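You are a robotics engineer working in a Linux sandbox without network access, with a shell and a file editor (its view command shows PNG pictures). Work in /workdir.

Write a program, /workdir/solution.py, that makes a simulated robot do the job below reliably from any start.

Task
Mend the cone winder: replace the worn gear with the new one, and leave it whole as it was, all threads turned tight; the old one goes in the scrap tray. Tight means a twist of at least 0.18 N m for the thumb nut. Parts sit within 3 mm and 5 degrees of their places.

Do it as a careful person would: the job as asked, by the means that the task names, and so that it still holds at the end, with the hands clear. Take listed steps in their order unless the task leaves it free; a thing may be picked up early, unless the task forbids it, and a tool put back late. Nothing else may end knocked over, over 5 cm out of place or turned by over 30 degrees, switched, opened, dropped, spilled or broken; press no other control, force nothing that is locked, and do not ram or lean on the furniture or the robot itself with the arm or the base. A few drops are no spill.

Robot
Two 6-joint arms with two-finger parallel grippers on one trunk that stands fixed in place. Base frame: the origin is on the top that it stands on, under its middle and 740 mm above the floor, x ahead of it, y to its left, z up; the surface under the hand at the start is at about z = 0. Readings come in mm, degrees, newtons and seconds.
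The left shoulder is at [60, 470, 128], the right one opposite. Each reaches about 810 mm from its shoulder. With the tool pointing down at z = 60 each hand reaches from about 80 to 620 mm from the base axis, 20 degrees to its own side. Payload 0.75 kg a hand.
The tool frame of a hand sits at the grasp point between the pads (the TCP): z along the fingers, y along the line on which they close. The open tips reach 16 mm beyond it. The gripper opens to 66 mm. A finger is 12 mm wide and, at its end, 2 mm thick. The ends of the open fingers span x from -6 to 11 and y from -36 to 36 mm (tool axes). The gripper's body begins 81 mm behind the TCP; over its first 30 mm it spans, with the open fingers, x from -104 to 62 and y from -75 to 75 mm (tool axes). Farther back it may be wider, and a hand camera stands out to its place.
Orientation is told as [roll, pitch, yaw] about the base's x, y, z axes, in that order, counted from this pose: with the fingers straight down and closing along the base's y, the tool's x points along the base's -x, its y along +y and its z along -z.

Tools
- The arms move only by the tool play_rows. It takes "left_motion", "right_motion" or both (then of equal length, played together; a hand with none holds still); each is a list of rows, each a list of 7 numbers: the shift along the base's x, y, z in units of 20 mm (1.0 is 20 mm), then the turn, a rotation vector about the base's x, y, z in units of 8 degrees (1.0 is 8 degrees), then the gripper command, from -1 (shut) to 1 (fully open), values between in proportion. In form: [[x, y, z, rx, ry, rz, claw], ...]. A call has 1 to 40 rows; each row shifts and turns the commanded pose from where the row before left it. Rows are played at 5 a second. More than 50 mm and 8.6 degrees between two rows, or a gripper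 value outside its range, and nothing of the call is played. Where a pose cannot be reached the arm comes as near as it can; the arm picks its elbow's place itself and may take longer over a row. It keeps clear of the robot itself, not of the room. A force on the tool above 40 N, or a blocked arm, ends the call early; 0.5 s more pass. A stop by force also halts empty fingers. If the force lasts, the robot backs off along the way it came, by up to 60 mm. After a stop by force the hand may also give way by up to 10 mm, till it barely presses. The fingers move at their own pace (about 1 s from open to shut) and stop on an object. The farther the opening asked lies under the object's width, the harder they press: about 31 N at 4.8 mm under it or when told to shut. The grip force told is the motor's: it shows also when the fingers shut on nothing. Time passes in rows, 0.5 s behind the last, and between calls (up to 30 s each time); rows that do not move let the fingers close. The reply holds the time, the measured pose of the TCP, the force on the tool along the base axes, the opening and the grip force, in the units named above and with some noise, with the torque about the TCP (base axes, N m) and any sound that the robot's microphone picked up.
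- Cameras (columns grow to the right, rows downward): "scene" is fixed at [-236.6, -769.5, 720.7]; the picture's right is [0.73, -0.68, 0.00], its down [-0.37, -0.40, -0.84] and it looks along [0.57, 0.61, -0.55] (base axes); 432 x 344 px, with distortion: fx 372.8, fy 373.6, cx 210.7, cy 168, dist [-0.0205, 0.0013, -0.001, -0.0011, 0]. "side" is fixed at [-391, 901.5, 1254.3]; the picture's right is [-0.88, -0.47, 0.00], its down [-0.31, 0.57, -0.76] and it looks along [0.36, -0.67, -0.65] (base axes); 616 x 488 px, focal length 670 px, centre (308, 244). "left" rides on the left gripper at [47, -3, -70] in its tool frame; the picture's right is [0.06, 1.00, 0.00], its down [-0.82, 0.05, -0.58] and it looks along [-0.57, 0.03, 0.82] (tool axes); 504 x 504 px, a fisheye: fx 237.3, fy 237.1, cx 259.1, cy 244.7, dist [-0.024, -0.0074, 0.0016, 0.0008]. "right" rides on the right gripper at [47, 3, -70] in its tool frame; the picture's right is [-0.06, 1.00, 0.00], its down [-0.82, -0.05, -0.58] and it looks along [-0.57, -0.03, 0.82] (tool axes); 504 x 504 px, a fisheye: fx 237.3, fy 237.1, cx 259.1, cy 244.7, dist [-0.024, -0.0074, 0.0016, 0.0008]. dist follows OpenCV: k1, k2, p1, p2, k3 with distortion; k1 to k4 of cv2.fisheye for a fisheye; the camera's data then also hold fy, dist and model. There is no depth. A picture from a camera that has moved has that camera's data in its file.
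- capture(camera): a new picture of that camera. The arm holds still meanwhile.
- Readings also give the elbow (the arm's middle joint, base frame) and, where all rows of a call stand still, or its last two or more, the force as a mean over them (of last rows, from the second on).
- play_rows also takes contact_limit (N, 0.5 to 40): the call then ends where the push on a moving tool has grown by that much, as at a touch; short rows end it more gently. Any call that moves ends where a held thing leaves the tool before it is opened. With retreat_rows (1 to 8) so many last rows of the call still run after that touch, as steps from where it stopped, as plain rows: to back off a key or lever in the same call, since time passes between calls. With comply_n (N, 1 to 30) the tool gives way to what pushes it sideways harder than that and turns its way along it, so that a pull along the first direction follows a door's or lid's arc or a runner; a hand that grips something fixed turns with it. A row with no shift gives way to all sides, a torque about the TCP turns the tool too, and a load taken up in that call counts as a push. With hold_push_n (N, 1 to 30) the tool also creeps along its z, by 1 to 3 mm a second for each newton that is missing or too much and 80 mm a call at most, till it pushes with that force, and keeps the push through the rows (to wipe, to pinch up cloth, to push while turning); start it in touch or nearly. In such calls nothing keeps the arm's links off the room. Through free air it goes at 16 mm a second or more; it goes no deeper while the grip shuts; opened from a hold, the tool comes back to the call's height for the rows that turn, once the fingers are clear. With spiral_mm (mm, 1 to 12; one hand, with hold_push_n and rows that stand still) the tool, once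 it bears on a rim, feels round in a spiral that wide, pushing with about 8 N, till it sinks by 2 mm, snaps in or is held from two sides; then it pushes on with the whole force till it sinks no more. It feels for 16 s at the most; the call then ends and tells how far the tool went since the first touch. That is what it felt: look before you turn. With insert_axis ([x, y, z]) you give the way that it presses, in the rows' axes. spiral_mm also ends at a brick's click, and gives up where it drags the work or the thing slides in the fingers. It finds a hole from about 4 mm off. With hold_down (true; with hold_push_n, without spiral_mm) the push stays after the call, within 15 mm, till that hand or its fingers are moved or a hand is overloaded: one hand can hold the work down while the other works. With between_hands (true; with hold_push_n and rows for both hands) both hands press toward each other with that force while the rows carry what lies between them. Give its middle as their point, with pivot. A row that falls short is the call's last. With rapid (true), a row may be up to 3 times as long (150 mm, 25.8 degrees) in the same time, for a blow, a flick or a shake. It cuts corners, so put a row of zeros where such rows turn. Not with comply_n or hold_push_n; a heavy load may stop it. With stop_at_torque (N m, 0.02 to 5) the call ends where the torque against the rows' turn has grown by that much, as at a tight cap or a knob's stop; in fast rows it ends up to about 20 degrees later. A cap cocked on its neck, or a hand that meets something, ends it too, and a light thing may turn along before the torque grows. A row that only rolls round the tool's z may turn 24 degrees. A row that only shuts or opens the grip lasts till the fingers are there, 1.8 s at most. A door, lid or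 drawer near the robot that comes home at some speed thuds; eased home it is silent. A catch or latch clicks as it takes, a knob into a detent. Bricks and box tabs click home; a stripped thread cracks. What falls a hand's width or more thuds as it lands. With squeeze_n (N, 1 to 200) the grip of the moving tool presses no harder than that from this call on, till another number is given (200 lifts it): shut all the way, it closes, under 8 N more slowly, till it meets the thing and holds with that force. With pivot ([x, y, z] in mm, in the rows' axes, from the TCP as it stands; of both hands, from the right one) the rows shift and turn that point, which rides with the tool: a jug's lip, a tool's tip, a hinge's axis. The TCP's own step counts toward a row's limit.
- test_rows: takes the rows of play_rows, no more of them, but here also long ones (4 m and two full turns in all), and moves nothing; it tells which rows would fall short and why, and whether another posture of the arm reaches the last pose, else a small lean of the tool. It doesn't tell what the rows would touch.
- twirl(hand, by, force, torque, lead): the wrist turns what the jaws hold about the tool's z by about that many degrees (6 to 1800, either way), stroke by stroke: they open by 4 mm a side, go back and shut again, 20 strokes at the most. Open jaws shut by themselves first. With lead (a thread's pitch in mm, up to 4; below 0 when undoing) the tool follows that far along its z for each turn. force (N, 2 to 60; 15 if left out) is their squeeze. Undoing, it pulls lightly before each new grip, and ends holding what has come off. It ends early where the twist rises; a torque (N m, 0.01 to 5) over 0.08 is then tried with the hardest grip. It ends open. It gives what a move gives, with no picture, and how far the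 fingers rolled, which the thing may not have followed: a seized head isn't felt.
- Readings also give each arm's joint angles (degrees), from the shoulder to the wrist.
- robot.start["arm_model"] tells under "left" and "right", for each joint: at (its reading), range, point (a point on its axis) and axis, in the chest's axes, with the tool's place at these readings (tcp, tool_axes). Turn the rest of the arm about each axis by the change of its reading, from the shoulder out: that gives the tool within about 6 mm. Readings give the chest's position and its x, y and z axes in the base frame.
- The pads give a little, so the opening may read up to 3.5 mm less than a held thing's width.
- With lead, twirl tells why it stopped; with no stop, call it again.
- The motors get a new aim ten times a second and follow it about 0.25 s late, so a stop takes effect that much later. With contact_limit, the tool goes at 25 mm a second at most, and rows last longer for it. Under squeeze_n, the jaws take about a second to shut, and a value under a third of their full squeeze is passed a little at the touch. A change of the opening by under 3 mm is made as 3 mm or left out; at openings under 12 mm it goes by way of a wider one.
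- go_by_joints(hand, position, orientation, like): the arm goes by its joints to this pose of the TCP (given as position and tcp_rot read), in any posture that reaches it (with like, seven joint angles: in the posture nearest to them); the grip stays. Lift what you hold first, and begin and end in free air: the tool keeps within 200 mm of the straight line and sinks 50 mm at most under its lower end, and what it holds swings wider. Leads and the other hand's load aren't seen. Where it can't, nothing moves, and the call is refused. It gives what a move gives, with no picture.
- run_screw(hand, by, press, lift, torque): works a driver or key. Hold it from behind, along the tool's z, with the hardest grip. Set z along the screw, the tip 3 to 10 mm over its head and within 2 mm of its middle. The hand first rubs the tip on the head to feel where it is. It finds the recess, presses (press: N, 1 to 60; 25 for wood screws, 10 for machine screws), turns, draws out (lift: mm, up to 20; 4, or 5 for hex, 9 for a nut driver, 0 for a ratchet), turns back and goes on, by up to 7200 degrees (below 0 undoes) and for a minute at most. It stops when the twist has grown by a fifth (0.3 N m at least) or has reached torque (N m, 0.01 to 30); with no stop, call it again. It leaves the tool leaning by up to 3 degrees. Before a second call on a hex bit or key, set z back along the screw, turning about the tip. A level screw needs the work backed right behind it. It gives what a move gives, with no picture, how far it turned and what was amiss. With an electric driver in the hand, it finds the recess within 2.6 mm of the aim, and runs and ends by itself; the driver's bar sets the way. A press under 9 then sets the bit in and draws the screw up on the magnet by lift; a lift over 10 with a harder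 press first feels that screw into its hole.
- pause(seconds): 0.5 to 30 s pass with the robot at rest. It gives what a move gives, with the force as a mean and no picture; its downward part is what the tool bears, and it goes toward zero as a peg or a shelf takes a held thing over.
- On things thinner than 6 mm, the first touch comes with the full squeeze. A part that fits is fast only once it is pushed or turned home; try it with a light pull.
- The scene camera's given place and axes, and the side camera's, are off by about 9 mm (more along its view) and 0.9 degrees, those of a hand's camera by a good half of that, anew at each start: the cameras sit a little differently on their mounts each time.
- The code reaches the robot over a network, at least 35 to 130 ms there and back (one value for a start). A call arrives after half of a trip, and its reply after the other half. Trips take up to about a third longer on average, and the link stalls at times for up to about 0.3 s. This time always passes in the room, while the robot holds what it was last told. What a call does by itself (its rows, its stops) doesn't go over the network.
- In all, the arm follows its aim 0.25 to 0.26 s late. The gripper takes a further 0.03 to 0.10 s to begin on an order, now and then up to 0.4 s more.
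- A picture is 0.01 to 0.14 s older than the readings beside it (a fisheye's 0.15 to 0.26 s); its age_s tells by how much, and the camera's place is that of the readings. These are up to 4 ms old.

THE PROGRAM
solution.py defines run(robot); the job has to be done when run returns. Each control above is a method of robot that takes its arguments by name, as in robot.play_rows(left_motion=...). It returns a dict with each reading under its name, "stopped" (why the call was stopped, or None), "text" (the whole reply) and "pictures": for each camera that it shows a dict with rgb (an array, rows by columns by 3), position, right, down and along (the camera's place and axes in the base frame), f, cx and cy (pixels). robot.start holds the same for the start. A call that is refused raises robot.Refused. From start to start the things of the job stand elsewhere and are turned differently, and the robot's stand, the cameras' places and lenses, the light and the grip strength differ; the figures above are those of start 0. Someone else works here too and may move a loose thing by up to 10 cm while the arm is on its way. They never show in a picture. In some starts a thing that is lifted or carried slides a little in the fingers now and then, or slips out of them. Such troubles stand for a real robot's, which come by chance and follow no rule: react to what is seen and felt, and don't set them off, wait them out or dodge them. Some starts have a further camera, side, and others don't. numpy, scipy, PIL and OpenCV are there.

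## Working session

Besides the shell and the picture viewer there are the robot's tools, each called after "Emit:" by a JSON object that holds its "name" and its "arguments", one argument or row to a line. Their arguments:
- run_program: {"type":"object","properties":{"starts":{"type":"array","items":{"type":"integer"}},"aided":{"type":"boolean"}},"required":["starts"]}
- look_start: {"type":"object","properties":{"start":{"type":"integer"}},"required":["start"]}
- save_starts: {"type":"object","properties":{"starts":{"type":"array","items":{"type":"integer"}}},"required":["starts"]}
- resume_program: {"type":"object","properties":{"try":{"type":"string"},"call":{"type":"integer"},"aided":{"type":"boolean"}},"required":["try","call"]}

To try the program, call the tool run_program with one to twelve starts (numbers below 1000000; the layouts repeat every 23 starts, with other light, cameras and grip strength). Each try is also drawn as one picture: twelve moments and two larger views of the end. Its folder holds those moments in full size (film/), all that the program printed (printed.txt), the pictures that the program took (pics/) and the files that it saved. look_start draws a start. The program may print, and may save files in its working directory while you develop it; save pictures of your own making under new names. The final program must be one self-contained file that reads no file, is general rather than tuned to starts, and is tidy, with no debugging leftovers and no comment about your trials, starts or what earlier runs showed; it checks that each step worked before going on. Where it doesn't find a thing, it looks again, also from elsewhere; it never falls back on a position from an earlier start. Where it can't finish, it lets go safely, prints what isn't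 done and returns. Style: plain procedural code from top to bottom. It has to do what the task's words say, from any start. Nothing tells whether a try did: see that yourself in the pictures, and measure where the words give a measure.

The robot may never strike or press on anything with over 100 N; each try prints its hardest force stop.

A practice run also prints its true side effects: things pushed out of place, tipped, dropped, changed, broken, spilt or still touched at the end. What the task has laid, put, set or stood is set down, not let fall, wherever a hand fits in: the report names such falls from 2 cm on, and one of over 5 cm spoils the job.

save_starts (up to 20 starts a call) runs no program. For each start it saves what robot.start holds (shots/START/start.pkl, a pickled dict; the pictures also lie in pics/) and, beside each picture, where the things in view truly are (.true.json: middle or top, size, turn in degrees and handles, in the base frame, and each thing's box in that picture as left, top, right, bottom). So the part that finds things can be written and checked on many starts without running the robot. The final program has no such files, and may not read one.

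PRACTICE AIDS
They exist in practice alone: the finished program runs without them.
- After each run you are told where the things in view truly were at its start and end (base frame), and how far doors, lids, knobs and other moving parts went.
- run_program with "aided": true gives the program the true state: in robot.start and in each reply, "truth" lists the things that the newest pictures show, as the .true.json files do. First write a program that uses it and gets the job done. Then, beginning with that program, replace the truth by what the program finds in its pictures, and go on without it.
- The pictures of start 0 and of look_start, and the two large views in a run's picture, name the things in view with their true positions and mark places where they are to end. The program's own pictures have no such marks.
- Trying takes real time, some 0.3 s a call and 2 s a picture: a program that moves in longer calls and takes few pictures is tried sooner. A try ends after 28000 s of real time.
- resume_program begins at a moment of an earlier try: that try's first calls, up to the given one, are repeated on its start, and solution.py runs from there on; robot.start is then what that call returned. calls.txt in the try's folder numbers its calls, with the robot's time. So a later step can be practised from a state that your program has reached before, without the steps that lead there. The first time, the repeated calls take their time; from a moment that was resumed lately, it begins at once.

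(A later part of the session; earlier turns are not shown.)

Emit:
{"name": "run_program", "arguments": {
  "starts": [309,310,311,313,314,315,316,321,322,324,327,329]
}}

```text
start 309: the program ran to its end; ended at 985 s after 577 calls; force stops 0; side effects: none; picture: runs/048_start309/film.png
truly, at the start (base frame, mm): drive gear middle [255.0, 82.0, 58.0], turned -90.0 degrees; spindle gear middle [255.0, -40.0, 58.0], turned -90.0 degrees; new gear middle [145.0, -168.0, 12.0], turned -125.0 degrees; bridge plate middle [255.0, 30.0, 62.0], turned -90.0 degrees; thumb nut middle [255.0, 10.0, 75.0], turned -90.0 degrees; winding head middle [255.0, -40.0, 104.0], turned -90.0 degrees; winder crank middle [255.0, 99.0, 96.0], turned -90.0 degrees; worn gear middle [255.0, 10.0, 44.0], turned -84.0 degrees; scrap tray top [270.0, -340.0, 15.0], turned -90.0 degrees; cone winder base middle [255.0, 30.0, 44.0], turned -90.0 degrees; cone winder project board middle [320.0, -70.0, 6.0], turned -90.0 degrees; scrap tray middle [270.0, -340.0, 22.0], turned -90.0 degrees; cone winder leaflet middle [585.0, -390.0, 133.0], turned -90.0 degrees; blue t-shirt middle [422.0, 421.0, 34.0], its own corners (two of the hem, then the upper outer ends) [[422.0, 352.0, 2.0], [422.0, 409.0, 1.0], [516.0, 450.0, 1.0], [340.0, 362.0, 5.0]], the middle of its top edge [427.0, 512.0, 2.0], 21% lying open; paper tape roll middle [650.0, 220.0, 8.0], turned -90.0 degrees; ribbon reel middle [640.0, 315.0, 11.0], turned -20.0 degrees
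truly, at the end (base frame, mm): drive gear middle [255.0, 83.0, 58.0], turned -90.0 degrees; spindle gear middle [254.0, -39.0, 58.0], turned -90.0 degrees; new gear middle [255.0, 11.0, 44.0], turned -125.0 degrees; bridge plate middle [254.0, 31.0, 62.0], turned -90.0 degrees; thumb nut middle [255.0, 11.0, 75.0], turned 133.0 degrees; winding head middle [254.0, -39.0, 103.0], turned -91.0 degrees; winder crank middle [255.0, 100.0, 96.0], turned -90.0 degrees; worn gear middle [270.0, -339.0, 27.0], turned -87.0 degrees; scrap tray top [270.0, -340.0, 15.0], turned -90.0 degrees; scrap tray middle [270.0, -340.0, 22.0], turned -90.0 degrees; cone winder project board middle [320.0, -70.0, 6.0], turned -90.0 degrees; cone winder base middle [255.0, 31.0, 44.0], turned -90.0 degrees; blue t-shirt middle [422.0, 421.0, 34.0], its own corners (two of the hem, then the upper outer ends) [[422.0, 352.0, 2.0], [422.0, 409.0, 1.0], [516.0, 450.0, 1.0], [340.0, 362.0, 5.0]], the middle of its top edge [427.0, 512.0, 2.0], 21% lying open; cone winder leaflet middle [585.0, -390.0, 133.0], turned -90.0 degrees; ribbon reel middle [640.0, 315.0, 11.0], turned -20.0 degrees; paper tape roll middle [650.0, 220.0, 8.0], turned -90.0 degrees
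[191] Mishap: the crank has turned in the fingers
[984] The cone winder is mended, and the worn gear is in the scrap tray.

start 310: the program ran to its end; ended at 1005 s after 577 calls; force stops 0; side effects: none; picture: runs/048_start310/film.png
truly, at the start (base frame, mm): drive gear middle [255.0, 82.0, 58.0], turned -90.0 degrees; spindle gear middle [255.0, -40.0, 58.0], turned -90.0 degrees; new gear middle [155.0, -245.0, 18.0], turned -80.0 degrees; bridge plate middle [255.0, 30.0, 62.0], turned -90.0 degrees; thumb nut middle [255.0, 10.0, 75.0], turned -90.0 degrees; winding head middle [255.0, -40.0, 104.0], turned -90.0 degrees; winder crank middle [255.0, 99.0, 96.0], turned -90.0 degrees; worn gear middle [255.0, 10.0, 44.0], turned -84.0 degrees; scrap tray top [270.0, -340.0, 15.0], turned -90.0 degrees; cone winder base middle [255.0, 30.0, 44.0], turned -90.0 degrees; cone winder project board middle [320.0, -70.0, 6.0], turned -90.0 degrees; scrap tray middle [270.0, -340.0, 22.0], turned -90.0 degrees; blue t-shirt middle [422.0, 421.0, 34.0], its own corners (two of the hem, then the upper outer ends) [[422.0, 352.0, 2.0], [422.0, 409.0, 1.0], [516.0, 450.0, 1.0], [340.0, 362.0, 5.0]], the middle of its top edge [427.0, 512.0, 2.0], 21% lying open; paper tape roll middle [650.0, 220.0, 8.0], turned -90.0 degrees; cone winder leaflet middle [577.0, -378.0, 133.0], turned -89.0 degrees; ribbon reel middle [640.0, 315.0, 11.0], turned -20.0 degrees
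truly, at the end (base frame, mm): drive gear middle [255.0, 82.0, 58.0], turned -91.0 degrees; spindle gear middle [254.0, -40.0, 58.0], turned -90.0 degrees; new gear middle [255.0, 10.0, 44.0], turned -153.0 degrees; bridge plate middle [255.0, 30.0, 62.0], turned -90.0 degrees; thumb nut middle [254.0, 10.0, 75.0], turned -54.0 degrees; winding head middle [255.0, -40.0, 103.0], turned -90.0 degrees; winder crank middle [255.0, 99.0, 96.0], turned -90.0 degrees; worn gear middle [269.0, -340.0, 27.0], turned -84.0 degrees; scrap tray top [270.0, -340.0, 15.0], turned -90.0 degrees; scrap tray middle [270.0, -340.0, 22.0], turned -90.0 degrees; cone winder project board middle [320.0, -70.0, 6.0], turned -90.0 degrees; cone winder base middle [255.0, 30.0, 44.0], turned -90.0 degrees; blue t-shirt middle [422.0, 421.0, 34.0], its own corners (two of the hem, then the upper outer ends) [[422.0, 352.0, 2.0], [422.0, 409.0, 1.0], [516.0, 450.0, 1.0], [340.0, 362.0, 5.0]], the middle of its top edge [427.0, 512.0, 2.0], 21% lying open; cone winder leaflet middle [577.0, -378.0, 133.0], turned -89.0 degrees; ribbon reel middle [640.0, 315.0, 11.0], turned -20.0 degrees; paper tape roll middle [650.0, 220.0, 8.0], turned -90.0 degrees
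[1005] The cone winder is mended, and the worn gear is in the scrap tray.

start 311: the program ran to its end; ended at 927 s after 563 calls; force stops 0; side effects: none; picture: runs/048_start311/film.png
truly, at the start (base frame, mm): drive gear middle [255.0, 82.0, 58.0], turned -90.0 degrees; spindle gear middle [255.0, -40.0, 58.0], turned -90.0 degrees; new gear middle [210.0, -172.0, 23.0], turned -22.0 degrees; bridge plate middle [255.0, 30.0, 62.0], turned -90.0 degrees; thumb nut middle [255.0, 10.0, 75.0], turned -90.0 degrees; winding head middle [255.0, -40.0, 104.0], turned -90.0 degrees; winder crank middle [255.0, 99.0, 96.0], turned -90.0 degrees; worn gear middle [255.0, 10.0, 44.0], turned -84.0 degrees; scrap tray top [270.0, -340.0, 15.0], turned -90.0 degrees; cone winder base middle [255.0, 30.0, 44.0], turned -90.0 degrees; cone winder project board middle [320.0, -70.0, 6.0], turned -90.0 degrees; scrap tray middle [270.0, -340.0, 22.0], turned -90.0 degrees; cone winder leaflet middle [575.0, -397.0, 133.0], turned -89.0 degrees; paper tape roll middle [650.0, 220.0, 8.0], turned -90.0 degrees; blue t-shirt middle [422.0, 421.0, 34.0], its own corners (two of the hem, then the upper outer ends) [[422.0, 352.0, 2.0], [422.0, 409.0, 1.0], [516.0, 450.0, 1.0], [340.0, 362.0, 5.0]], the middle of its top edge [427.0, 512.0, 2.0], 21% lying open; ribbon reel middle [640.0, 315.0, 11.0], turned -20.0 degrees
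truly, at the end (base frame, mm): drive gear middle [255.0, 83.0, 58.0], turned -90.0 degrees; spindle gear middle [254.0, -39.0, 58.0], turned -91.0 degrees; new gear middle [254.0, 11.0, 44.0], turned -21.0 degrees; bridge plate middle [254.0, 31.0, 62.0], turned -91.0 degrees; thumb nut middle [254.0, 11.0, 75.0], turned 132.0 degrees; winding head middle [254.0, -39.0, 103.0], turned -91.0 degrees; winder crank middle [255.0, 100.0, 96.0], turned -90.0 degrees; worn gear middle [270.0, -339.0, 27.0], turned -86.0 degrees; scrap tray top [270.0, -340.0, 15.0], turned -90.0 degrees; scrap tray middle [270.0, -340.0, 22.0], turned -90.0 degrees; cone winder project board middle [320.0, -70.0, 6.0], turned -90.0 degrees; cone winder base middle [254.0, 31.0, 44.0], turned -90.0 degrees; blue t-shirt middle [422.0, 421.0, 34.0], its own corners (two of the hem, then the upper outer ends) [[422.0, 352.0, 2.0], [422.0, 409.0, 1.0], [516.0, 450.0, 1.0], [340.0, 362.0, 5.0]], the middle of its top edge [427.0, 512.0, 2.0], 21% lying open; cone winder leaflet middle [575.0, -397.0, 133.0], turned -89.0 degrees; ribbon reel middle [640.0, 315.0, 11.0], turned -20.0 degrees; paper tape roll middle [650.0, 220.0, 8.0], turned -90.0 degrees
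[927] The cone winder is mended, and the worn gear is in the scrap tray.

start 313: the program ran to its end; ended at 1024 s after 582 calls; force stops 0; side effects: none; picture: runs/048_start313/film.png
truly, at the start (base frame, mm): drive gear middle [255.0, 82.0, 58.0], turned -90.0 degrees; spindle gear middle [255.0, -40.0, 58.0], turned -90.0 degrees; new gear middle [175.0, -182.0, 22.0], turned 102.0 degrees; bridge plate middle [255.0, 30.0, 62.0], turned -90.0 degrees; thumb nut middle [255.0, 10.0, 75.0], turned -90.0 degrees; winding head middle [255.0, -40.0, 104.0], turned -90.0 degrees; winder crank middle [255.0, 99.0, 96.0], turned -90.0 degrees; worn gear middle [255.0, 10.0, 44.0], turned -84.0 degrees; scrap tray top [270.0, -340.0, 15.0], turned -90.0 degrees; scrap tray middle [270.0, -340.0, 22.0], turned -90.0 degrees; cone winder base middle [255.0, 30.0, 44.0], turned -90.0 degrees; cone winder project board middle [320.0, -70.0, 6.0], turned -90.0 degrees; cone winder leaflet middle [585.0, -379.0, 133.0], turned -89.0 degrees; blue t-shirt middle [422.0, 421.0, 34.0], its own corners (two of the hem, then the upper outer ends) [[422.0, 352.0, 2.0], [422.0, 409.0, 1.0], [516.0, 450.0, 1.0], [340.0, 362.0, 5.0]], the middle of its top edge [427.0, 512.0, 2.0], 21% lying open
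truly, at the end (base frame, mm): drive gear middle [254.0, 84.0, 58.0], turned -92.0 degrees; spindle gear middle [253.0, -38.0, 58.0], turned -92.0 degrees; new gear middle [253.0, 13.0, 44.0], turned 31.0 degrees; bridge plate middle [253.0, 32.0, 62.0], turned -90.0 degrees; thumb nut middle [253.0, 12.0, 75.0], turned 121.0 degrees; winding head middle [253.0, -38.0, 103.0], turned -91.0 degrees; winder crank middle [254.0, 101.0, 96.0], turned -90.0 degrees; worn gear middle [271.0, -338.0, 27.0], turned -85.0 degrees; scrap tray top [270.0, -339.0, 15.0], turned -90.0 degrees; scrap tray middle [270.0, -339.0, 22.0], turned -90.0 degrees; cone winder project board middle [320.0, -69.0, 6.0], turned -90.0 degrees; cone winder base middle [253.0, 32.0, 44.0], turned -90.0 degrees; blue t-shirt middle [422.0, 421.0, 34.0], its own corners (two of the hem, then the upper outer ends) [[422.0, 352.0, 2.0], [422.0, 409.0, 1.0], [516.0, 450.0, 1.0], [340.0, 362.0, 5.0]], the middle of its top edge [427.0, 512.0, 2.0], 21% lying open; cone winder leaflet middle [585.0, -379.0, 133.0], turned -89.0 degrees; ribbon reel middle [640.0, 315.0, 11.0], turned -20.0 degrees; paper tape roll middle [650.0, 220.0, 8.0], turned -90.0 degrees
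[1024] The cone winder is mended, and the worn gear is in the scrap tray.

start 314: the program ran to its end; ended at 1008 s after 599 calls; force stops 0; side effects: none; picture: runs/048_start314/film.png
truly, at the start (base frame, mm): drive gear middle [255.0, 82.0, 58.0], turned -90.0 degrees; spindle gear middle [255.0, -40.0, 58.0], turned -90.0 degrees; new gear middle [221.0, -198.0, 23.0], turned 28.0 degrees; bridge plate middle [255.0, 30.0, 62.0], turned -90.0 degrees; thumb nut middle [255.0, 10.0, 75.0], turned -90.0 degrees; winding head middle [255.0, -40.0, 104.0], turned -90.0 degrees; winder crank middle [255.0, 99.0, 96.0], turned -90.0 degrees; worn gear middle [255.0, 10.0, 44.0], turned -84.0 degrees; scrap tray top [270.0, -340.0, 15.0], turned -90.0 degrees; cone winder base middle [255.0, 30.0, 44.0], turned -90.0 degrees; scrap tray middle [270.0, -340.0, 22.0], turned -90.0 degrees; cone winder project board middle [320.0, -70.0, 6.0], turned -90.0 degrees; cone winder leaflet middle [585.0, -415.0, 133.0], turned -91.0 degrees; blue t-shirt middle [422.0, 421.0, 34.0], its own corners (two of the hem, then the upper outer ends) [[422.0, 352.0, 2.0], [422.0, 409.0, 1.0], [516.0, 450.0, 1.0], [340.0, 362.0, 5.0]], the middle of its top edge [427.0, 512.0, 2.0], 21% lying open; paper tape roll middle [650.0, 220.0, 8.0], turned -90.0 degrees; ribbon reel middle [640.0, 315.0, 11.0], turned -20.0 degrees
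truly, at the end (base frame, mm): drive gear middle [254.0, 83.0, 58.0], turned -91.0 degrees; spindle gear middle [254.0, -40.0, 58.0], turned -90.0 degrees; new gear middle [254.0, 10.0, 44.0], turned 32.0 degrees; bridge plate middle [254.0, 30.0, 62.0], turned -90.0 degrees; thumb nut middle [254.0, 11.0, 75.0], turned 161.0 degrees; winding head middle [254.0, -40.0, 103.0], turned -90.0 degrees; winder crank middle [254.0, 100.0, 96.0], turned -90.0 degrees; worn gear middle [270.0, -339.0, 27.0], turned -85.0 degrees; scrap tray top [270.0, -340.0, 15.0], turned -90.0 degrees; scrap tray middle [270.0, -340.0, 22.0], turned -90.0 degrees; cone winder project board middle [320.0, -70.0, 6.0], turned -90.0 degrees; cone winder base middle [254.0, 31.0, 44.0], turned -90.0 degrees; blue t-shirt middle [422.0, 421.0, 34.0], its own corners (two of the hem, then the upper outer ends) [[422.0, 352.0, 2.0], [422.0, 409.0, 1.0], [516.0, 450.0, 1.0], [340.0, 362.0, 5.0]], the middle of its top edge [427.0, 512.0, 2.0], 21% lying open; cone winder leaflet middle [585.0, -415.0, 133.0], turned -91.0 degrees; ribbon reel middle [640.0, 315.0, 11.0], turned -20.0 degrees; paper tape roll middle [650.0, 220.0, 8.0], turned -90.0 degrees
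[477] Mishap: the new gear is not where it was
[1008] The cone winder is mended, and the worn gear is in the scrap tray.

start 315: the program ran to its end; ended at 965 s after 588 calls; force stops 0; side effects: none; picture: runs/048_start315/film.png
truly, at the start (base frame, mm): drive gear middle [255.0, 82.0, 58.0], turned -90.0 degrees; spindle gear middle [255.0, -40.0, 58.0], turned -90.0 degrees; new gear middle [148.0, -218.0, 12.0], turned 83.0 degrees; bridge plate middle [255.0, 30.0, 62.0], turned -90.0 degrees; thumb nut middle [255.0, 10.0, 75.0], turned -90.0 degrees; winding head middle [255.0, -40.0, 104.0], turned -90.0 degrees; winder crank middle [255.0, 99.0, 96.0], turned -90.0 degrees; worn gear middle [255.0, 10.0, 44.0], turned -84.0 degrees; scrap tray top [286.0, -243.0, 15.0], turned -116.0 degrees; scrap tray middle [286.0, -243.0, 22.0], turned -116.0 degrees; cone winder base middle [255.0, 30.0, 44.0], turned -90.0 degrees; cone winder project board middle [320.0, -70.0, 6.0], turned -90.0 degrees; cone winder leaflet middle [582.0, -388.0, 133.0], turned -87.0 degrees; blue t-shirt middle [422.0, 421.0, 34.0], its own corners (two of the hem, then the upper outer ends) [[422.0, 352.0, 2.0], [422.0, 409.0, 1.0], [516.0, 450.0, 1.0], [340.0, 362.0, 5.0]], the middle of its top edge [427.0, 512.0, 2.0], 21% lying open; paper tape roll middle [650.0, 220.0, 8.0], turned -90.0 degrees; ribbon reel middle [640.0, 315.0, 11.0], turned -20.0 degrees
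truly, at the end (base frame, mm): drive gear middle [255.0, 82.0, 58.0], turned -91.0 degrees; spindle gear middle [255.0, -40.0, 58.0], turned -90.0 degrees; new gear middle [255.0, 10.0, 44.0], turned 79.0 degrees; bridge plate middle [255.0, 30.0, 62.0], turned -90.0 degrees; thumb nut middle [255.0, 10.0, 75.0], turned -47.0 degrees; winding head middle [255.0, -40.0, 104.0], turned -92.0 degrees; winder crank middle [255.0, 99.0, 96.0], turned -90.0 degrees; worn gear middle [286.0, -241.0, 27.0], turned -86.0 degrees; scrap tray top [286.0, -243.0, 15.0], turned -116.0 degrees; scrap tray middle [286.0, -243.0, 22.0], turned -116.0 degrees; cone winder project board middle [320.0, -70.0, 6.0], turned -90.0 degrees; cone winder base middle [255.0, 30.0, 44.0], turned -90.0 degrees; blue t-shirt middle [422.0, 421.0, 34.0], its own corners (two of the hem, then the upper outer ends) [[422.0, 352.0, 2.0], [422.0, 409.0, 1.0], [516.0, 450.0, 1.0], [340.0, 362.0, 5.0]], the middle of its top edge [427.0, 512.0, 2.0], 21% lying open; cone winder leaflet middle [582.0, -388.0, 133.0], turned -87.0 degrees; ribbon reel middle [640.0, 315.0, 11.0], turned -20.0 degrees; paper tape roll middle [650.0, 220.0, 8.0], turned -90.0 degrees
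[965] The cone winder is mended, and the worn gear is in the scrap tray.

start 316: the program ran to its end; ended at 1023 s after 618 calls; force stops 0; side effects: none; picture: runs/048_start316/film.png
truly, at the start (base frame, mm): drive gear middle [255.0, 82.0, 58.0], turned -90.0 degrees; spindle gear middle [255.0, -40.0, 58.0], turned -90.0 degrees; new gear middle [147.0, -233.0, 17.0], turned -123.0 degrees; bridge plate middle [255.0, 30.0, 62.0], turned -90.0 degrees; thumb nut middle [255.0, 10.0, 75.0], turned -90.0 degrees; winding head middle [255.0, -40.0, 104.0], turned -90.0 degrees; winder crank middle [255.0, 99.0, 96.0], turned -90.0 degrees; worn gear middle [255.0, 10.0, 44.0], turned -84.0 degrees; scrap tray top [270.0, -340.0, 15.0], turned -90.0 degrees; cone winder base middle [255.0, 30.0, 44.0], turned -90.0 degrees; cone winder project board middle [320.0, -70.0, 6.0], turned -90.0 degrees; scrap tray middle [270.0, -340.0, 22.0], turned -90.0 degrees; cone winder leaflet middle [571.0, -388.0, 133.0], turned -90.0 degrees; paper tape roll middle [650.0, 220.0, 8.0], turned -90.0 degrees; blue t-shirt middle [422.0, 421.0, 34.0], its own corners (two of the hem, then the upper outer ends) [[422.0, 352.0, 2.0], [422.0, 409.0, 1.0], [516.0, 450.0, 1.0], [340.0, 362.0, 5.0]], the middle of its top edge [427.0, 512.0, 2.0], 21% lying open; ribbon reel middle [640.0, 315.0, 11.0], turned -20.0 degrees
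truly, at the end (base frame, mm): drive gear middle [255.0, 82.0, 58.0], turned -89.0 degrees; spindle gear middle [255.0, -40.0, 58.0], turned -90.0 degrees; new gear middle [255.0, 10.0, 44.0], turned -124.0 degrees; bridge plate middle [255.0, 31.0, 62.0], turned -90.0 degrees; thumb nut middle [255.0, 10.0, 75.0], turned -53.0 degrees; winding head middle [255.0, -40.0, 103.0], turned -93.0 degrees; winder crank middle [255.0, 99.0, 96.0], turned -90.0 degrees; worn gear middle [271.0, -339.0, 27.0], turned -90.0 degrees; scrap tray top [270.0, -340.0, 15.0], turned -90.0 degrees; scrap tray middle [270.0, -340.0, 22.0], turned -90.0 degrees; cone winder project board middle [320.0, -70.0, 6.0], turned -90.0 degrees; cone winder base middle [255.0, 30.0, 44.0], turned -90.0 degrees; blue t-shirt middle [422.0, 421.0, 34.0], its own corners (two of the hem, then the upper outer ends) [[422.0, 352.0, 2.0], [422.0, 409.0, 1.0], [516.0, 450.0, 1.0], [340.0, 362.0, 5.0]], the middle of its top edge [427.0, 512.0, 2.0], 21% lying open; cone winder leaflet middle [571.0, -388.0, 133.0], turned -90.0 degrees; ribbon reel middle [640.0, 315.0, 11.0], turned -20.0 degrees; paper tape roll middle [650.0, 220.0, 8.0], turned -90.0 degrees
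[1023] The cone winder is mended, and the worn gear is in the scrap tray.

start 321: the program ran to its end; ended at 1051 s after 620 calls; force stops 0; side effects: none; picture: runs/048_start321/film.png
truly, at the start (base frame, mm): drive gear middle [255.0, 82.0, 58.0], turned -90.0 degrees; spindle gear middle [255.0, -40.0, 58.0], turned -90.0 degrees; new gear middle [150.0, -220.0, 18.0], turned 100.0 degrees; bridge plate middle [255.0, 30.0, 62.0], turned -90.0 degrees; thumb nut middle [255.0, 10.0, 75.0], turned -90.0 degrees; winding head middle [255.0, -40.0, 104.0], turned -90.0 degrees; winder crank middle [255.0, 99.0, 96.0], turned -90.0 degrees; worn gear middle [255.0, 10.0, 44.0], turned -84.0 degrees; scrap tray top [276.0, -259.0, 15.0], turned -93.0 degrees; scrap tray middle [276.0, -259.0, 22.0], turned -93.0 degrees; cone winder base middle [255.0, 30.0, 44.0], turned -90.0 degrees; cone winder project board middle [320.0, -70.0, 6.0], turned -90.0 degrees; cone winder leaflet middle [585.0, -390.0, 133.0], turned -90.0 degrees; blue t-shirt middle [422.0, 421.0, 34.0], its own corners (two of the hem, then the upper outer ends) [[422.0, 352.0, 2.0], [422.0, 409.0, 1.0], [516.0, 450.0, 1.0], [340.0, 362.0, 5.0]], the middle of its top edge [427.0, 512.0, 2.0], 21% lying open; paper tape roll middle [650.0, 220.0, 8.0], turned -90.0 degrees; ribbon reel middle [640.0, 315.0, 11.0], turned -20.0 degrees
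truly, at the end (base frame, mm): drive gear middle [255.0, 82.0, 58.0], turned -93.0 degrees; spindle gear middle [254.0, -40.0, 58.0], turned -93.0 degrees; new gear middle [254.0, 11.0, 44.0], turned 28.0 degrees; bridge plate middle [254.0, 31.0, 62.0], turned -90.0 degrees; thumb nut middle [254.0, 10.0, 75.0], turned -49.0 degrees; winding head middle [254.0, -39.0, 103.0], turned -92.0 degrees; winder crank middle [255.0, 99.0, 96.0], turned -91.0 degrees; worn gear middle [276.0, -258.0, 27.0], turned -85.0 degrees; scrap tray top [276.0, -259.0, 15.0], turned -93.0 degrees; scrap tray middle [276.0, -259.0, 22.0], turned -93.0 degrees; cone winder project board middle [320.0, -70.0, 6.0], turned -90.0 degrees; cone winder base middle [254.0, 30.0, 44.0], turned -90.0 degrees; blue t-shirt middle [422.0, 421.0, 34.0], its own corners (two of the hem, then the upper outer ends) [[422.0, 352.0, 2.0], [422.0, 409.0, 1.0], [516.0, 450.0, 1.0], [340.0, 362.0, 5.0]], the middle of its top edge [427.0, 512.0, 2.0], 21% lying open; cone winder leaflet middle [585.0, -390.0, 133.0], turned -90.0 degrees; ribbon reel middle [640.0, 315.0, 11.0], turned -20.0 degrees; paper tape roll middle [650.0, 220.0, 8.0], turned -90.0 degrees
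[1051] The cone winder is mended, and the worn gear is in the scrap tray.

start 322: the program ran to its end; ended at 1010 s after 594 calls; force stops 0; side effects: none; picture: runs/048_start322/film.png
truly, at the start (base frame, mm): drive gear middle [255.0, 82.0, 58.0], turned -90.0 degrees; spindle gear middle [255.0, -40.0, 58.0], turned -90.0 degrees; new gear middle [208.0, -172.0, 23.0], turned -121.0 degrees; bridge plate middle [255.0, 30.0, 62.0], turned -90.0 degrees; thumb nut middle [255.0, 10.0, 75.0], turned -90.0 degrees; winding head middle [255.0, -40.0, 104.0], turned -90.0 degrees; winder crank middle [255.0, 99.0, 96.0], turned -90.0 degrees; worn gear middle [255.0, 10.0, 44.0], turned -84.0 degrees; scrap tray top [270.0, -340.0, 15.0], turned -90.0 degrees; cone winder project board middle [320.0, -70.0, 6.0], turned -90.0 degrees; cone winder base middle [255.0, 30.0, 44.0], turned -90.0 degrees; scrap tray middle [270.0, -340.0, 22.0], turned -90.0 degrees; cone winder leaflet middle [574.0, -405.0, 133.0], turned -90.0 degrees; blue t-shirt middle [422.0, 421.0, 34.0], its own corners (two of the hem, then the upper outer ends) [[422.0, 352.0, 2.0], [422.0, 409.0, 1.0], [516.0, 450.0, 1.0], [340.0, 362.0, 5.0]], the middle of its top edge [427.0, 512.0, 2.0], 21% lying open; paper tape roll middle [650.0, 220.0, 8.0], turned -90.0 degrees; ribbon reel middle [640.0, 315.0, 11.0], turned -20.0 degrees
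truly, at the end (base frame, mm): drive gear middle [255.0, 83.0, 58.0], turned -89.0 degrees; spindle gear middle [254.0, -39.0, 58.0], turned -88.0 degrees; new gear middle [255.0, 11.0, 44.0], turned -119.0 degrees; bridge plate middle [255.0, 31.0, 62.0], turned -90.0 degrees; thumb nut middle [255.0, 11.0, 75.0], turned 130.0 degrees; winding head middle [254.0, -39.0, 103.0], turned -90.0 degrees; winder crank middle [255.0, 100.0, 96.0], turned -90.0 degrees; worn gear middle [271.0, -338.0, 27.0], turned -83.0 degrees; scrap tray top [270.0, -339.0, 15.0], turned -90.0 degrees; scrap tray middle [270.0, -339.0, 22.0], turned -90.0 degrees; cone winder project board middle [320.0, -69.0, 6.0], turned -90.0 degrees; cone winder base middle [255.0, 31.0, 44.0], turned -90.0 degrees; blue t-shirt middle [422.0, 421.0, 34.0], its own corners (two of the hem, then the upper outer ends) [[422.0, 352.0, 2.0], [422.0, 409.0, 1.0], [516.0, 450.0, 1.0], [340.0, 362.0, 5.0]], the middle of its top edge [427.0, 512.0, 2.0], 21% lying open; cone winder leaflet middle [574.0, -405.0, 133.0], turned -90.0 degrees; ribbon reel middle [640.0, 315.0, 11.0], turned -20.0 degrees; paper tape roll middle [650.0, 220.0, 8.0], turned -90.0 degrees
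[1010] The cone winder is mended, and the worn gear is in the scrap tray.

start 324: the program ran to its end; ended at 545 s after 276 calls; force stops 0; side effects: none; picture: runs/048_start324/film.png
truly, at the start (base frame, mm): drive gear middle [255.0, 82.0, 58.0], turned -90.0 degrees; spindle gear middle [255.0, -40.0, 58.0], turned -90.0 degrees; new gear middle [234.0, -227.0, 23.0], turned 104.0 degrees; bridge plate middle [255.0, 30.0, 62.0], turned -90.0 degrees; thumb nut middle [255.0, 10.0, 75.0], turned -90.0 degrees; winding head middle [255.0, -40.0, 104.0], turned -90.0 degrees; winder crank middle [255.0, 99.0, 96.0], turned -90.0 degrees; worn gear middle [255.0, 10.0, 44.0], turned -84.0 degrees; scrap tray top [270.0, -340.0, 15.0], turned -90.0 degrees; cone winder base middle [255.0, 30.0, 44.0], turned -90.0 degrees; cone winder project board middle [320.0, -70.0, 6.0], turned -90.0 degrees; scrap tray middle [270.0, -340.0, 22.0], turned -90.0 degrees; cone winder leaflet middle [584.0, -412.0, 133.0], turned -90.0 degrees
truly, at the end (base frame, mm): drive gear middle [255.0, 82.0, 58.0], turned -90.0 degrees; spindle gear middle [255.0, -40.0, 58.0], turned -98.0 degrees; new gear middle [234.0, -227.0, 23.0], turned 104.0 degrees; bridge plate middle [255.0, 30.0, 62.0], turned -90.0 degrees; thumb nut middle [255.0, 10.0, 75.0], turned -90.0 degrees; winding head middle [255.0, -40.0, 103.0], turned -99.0 degrees; winder crank middle [255.0, 99.0, 96.0], turned -90.0 degrees; worn gear middle [255.0, 10.0, 44.0], turned -84.0 degrees; scrap tray top [270.0, -340.0, 15.0], turned -90.0 degrees; scrap tray middle [270.0, -340.0, 22.0], turned -90.0 degrees; cone winder project board middle [320.0, -70.0, 6.0], turned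 -90.0 degrees; cone winder base middle [255.0, 30.0, 44.0], turned -90.0 degrees; blue t-shirt middle [422.0, 421.0, 34.0], its own corners (two of the hem, then the upper outer ends) [[422.0, 352.0, 2.0], [422.0, 409.0, 1.0], [516.0, 450.0, 1.0], [340.0, 362.0, 5.0]], the middle of its top edge [427.0, 512.0, 2.0], 21% lying open; cone winder leaflet middle [584.0, -412.0, 133.0], turned -90.0 degrees; ribbon reel middle [640.0, 315.0, 11.0], turned -20.0 degrees; paper tape roll middle [650.0, 220.0, 8.0], turned -90.0 degrees
[113] Mishap: the fingers shut to 45 mm on the head
[171] Mishap: the fingers shut to 45 mm on the head
[227] Mishap: the fingers shut to 44 mm on the head
[290] Mishap: the fingers shut to 43 mm on the head
[351] Mishap: the fingers shut to 43 mm on the head
[408] Mishap: the fingers shut to 43 mm on the head
[464] Mishap: the fingers shut to 43 mm on the head
[525] Mishap: the fingers shut to 43 mm on the head
[545] Stopped, as it went wrong too often. Not done: take the head off; take the crank off; take the nut off; take the bridge off; put the worn gear in the

start 327: the program ran to its end; ended at 1019 s after 638 calls; force stops 0; side effects: none; picture: runs/048_start327/film.png
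truly, at the start (base frame, mm): drive gear middle [255.0, 82.0, 58.0], turned -90.0 degrees; spindle gear middle [255.0, -40.0, 58.0], turned -90.0 degrees; new gear middle [240.0, -200.0, 23.0], turned -90.0 degrees; bridge plate middle [255.0, 30.0, 62.0], turned -90.0 degrees; thumb nut middle [255.0, 10.0, 75.0], turned -90.0 degrees; winding head middle [255.0, -40.0, 104.0], turned -90.0 degrees; winder crank middle [255.0, 99.0, 96.0], turned -90.0 degrees; worn gear middle [255.0, 10.0, 44.0], turned -84.0 degrees; scrap tray top [270.0, -340.0, 15.0], turned -90.0 degrees; cone winder base middle [255.0, 30.0, 44.0], turned -90.0 degrees; cone winder project board middle [320.0, -70.0, 6.0], turned -90.0 degrees; scrap tray middle [270.0, -340.0, 22.0], turned -90.0 degrees; cone winder leaflet middle [577.0, -378.0, 133.0], turned -89.0 degrees; paper tape roll middle [650.0, 220.0, 8.0], turned -90.0 degrees; blue t-shirt middle [422.0, 421.0, 34.0], its own corners (two of the hem, then the upper outer ends) [[422.0, 352.0, 2.0], [422.0, 409.0, 1.0], [516.0, 450.0, 1.0], [340.0, 362.0, 5.0]], the middle of its top edge [427.0, 512.0, 2.0], 21% lying open; ribbon reel middle [640.0, 315.0, 11.0], turned -20.0 degrees
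truly, at the end (base frame, mm): drive gear middle [254.0, 84.0, 58.0], turned -93.0 degrees; spindle gear middle [252.0, -38.0, 58.0], turned -93.0 degrees; new gear middle [253.0, 12.0, 44.0], turned -91.0 degrees; bridge plate middle [253.0, 32.0, 62.0], turned -91.0 degrees; thumb nut middle [253.0, 12.0, 75.0], turned -49.0 degrees; winding head middle [252.0, -38.0, 103.0], turned -90.0 degrees; winder crank middle [254.0, 101.0, 96.0], turned -91.0 degrees; worn gear middle [278.0, -336.0, 27.0], turned -69.0 degrees; scrap tray top [279.0, -339.0, 15.0], turned -93.0 degrees; scrap tray middle [279.0, -339.0, 22.0], turned -93.0 degrees; cone winder project board middle [319.0, -69.0, 6.0], turned -90.0 degrees; cone winder base middle [253.0, 32.0, 44.0], turned -90.0 degrees; blue t-shirt middle [422.0, 421.0, 34.0], its own corners (two of the hem, then the upper outer ends) [[422.0, 352.0, 2.0], [422.0, 409.0, 1.0], [516.0, 450.0, 1.0], [340.0, 362.0, 5.0]], the middle of its top edge [427.0, 512.0, 2.0], 21% lying open; cone winder leaflet middle [577.0, -378.0, 133.0], turned -89.0 degrees; ribbon reel middle [640.0, 315.0, 11.0], turned -20.0 degrees; paper tape roll middle [650.0, 220.0, 8.0], turned -90.0 degrees
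[453] Mishap: the worn gear is not seen in the tray
[1019] The cone winder is mended, and the worn gear is in the scrap tray.

start 329: the program ran to its end; ended at 960 s after 569 calls; force stops 0; side effects: none; picture: runs/048_start329/film.png
truly, at the start (base frame, mm): drive gear middle [255.0, 82.0, 58.0], turned -90.0 degrees; spindle gear middle [255.0, -40.0, 58.0], turned -90.0 degrees; new gear middle [168.0, -217.0, 20.0], turned -3.0 degrees; bridge plate middle [255.0, 30.0, 62.0], turned -90.0 degrees; thumb nut middle [255.0, 10.0, 75.0], turned -90.0 degrees; winding head middle [255.0, -40.0, 104.0], turned -90.0 degrees; winder crank middle [255.0, 99.0, 96.0], turned -90.0 degrees; worn gear middle [255.0, 10.0, 44.0], turned -84.0 degrees; scrap tray top [304.0, -225.0, 15.0], turned -173.0 degrees; cone winder base middle [255.0, 30.0, 44.0], turned -90.0 degrees; scrap tray middle [304.0, -225.0, 22.0], turned -173.0 degrees; cone winder project board middle [320.0, -70.0, 6.0], turned -90.0 degrees; blue t-shirt middle [422.0, 421.0, 34.0], its own corners (two of the hem, then the upper outer ends) [[422.0, 352.0, 2.0], [422.0, 409.0, 1.0], [516.0, 450.0, 1.0], [340.0, 362.0, 5.0]], the middle of its top edge [427.0, 512.0, 2.0], 21% lying open; paper tape roll middle [650.0, 220.0, 8.0], turned -90.0 degrees; cone winder leaflet middle [578.0, -417.0, 133.0], turned -90.0 degrees; ribbon reel middle [640.0, 315.0, 11.0], turned -20.0 degrees
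truly, at the end (base frame, mm): drive gear middle [255.0, 82.0, 58.0], turned -91.0 degrees; spindle gear middle [255.0, -40.0, 58.0], turned -91.0 degrees; new gear middle [254.0, 10.0, 44.0], turned -78.0 degrees; bridge plate middle [254.0, 31.0, 62.0], turned -90.0 degrees; thumb nut middle [255.0, 10.0, 75.0], turned -56.0 degrees; winding head middle [255.0, -40.0, 103.0], turned -90.0 degrees; winder crank middle [255.0, 99.0, 96.0], turned -91.0 degrees; worn gear middle [304.0, -225.0, 27.0], turned -85.0 degrees; scrap tray top [304.0, -225.0, 15.0], turned -173.0 degrees; scrap tray middle [304.0, -225.0, 22.0], turned -173.0 degrees; cone winder project board middle [320.0, -70.0, 6.0], turned -90.0 degrees; cone winder base middle [255.0, 30.0, 44.0], turned -90.0 degrees; blue t-shirt middle [422.0, 421.0, 34.0], its own corners (two of the hem, then the upper outer ends) [[422.0, 352.0, 2.0], [422.0, 409.0, 1.0], [516.0, 450.0, 1.0], [340.0, 362.0, 5.0]], the middle of its top edge [427.0, 512.0, 2.0], 21% lying open; cone winder leaflet middle [578.0, -417.0, 133.0], turned -90.0 degrees; ribbon reel middle [640.0, 315.0, 11.0], turned -20.0 degrees; yarn cake middle [630.0, 430.0, 30.0], turned -70.0 degrees
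[960] The cone winder is mended, and the worn gear is in the scrap tray.
```

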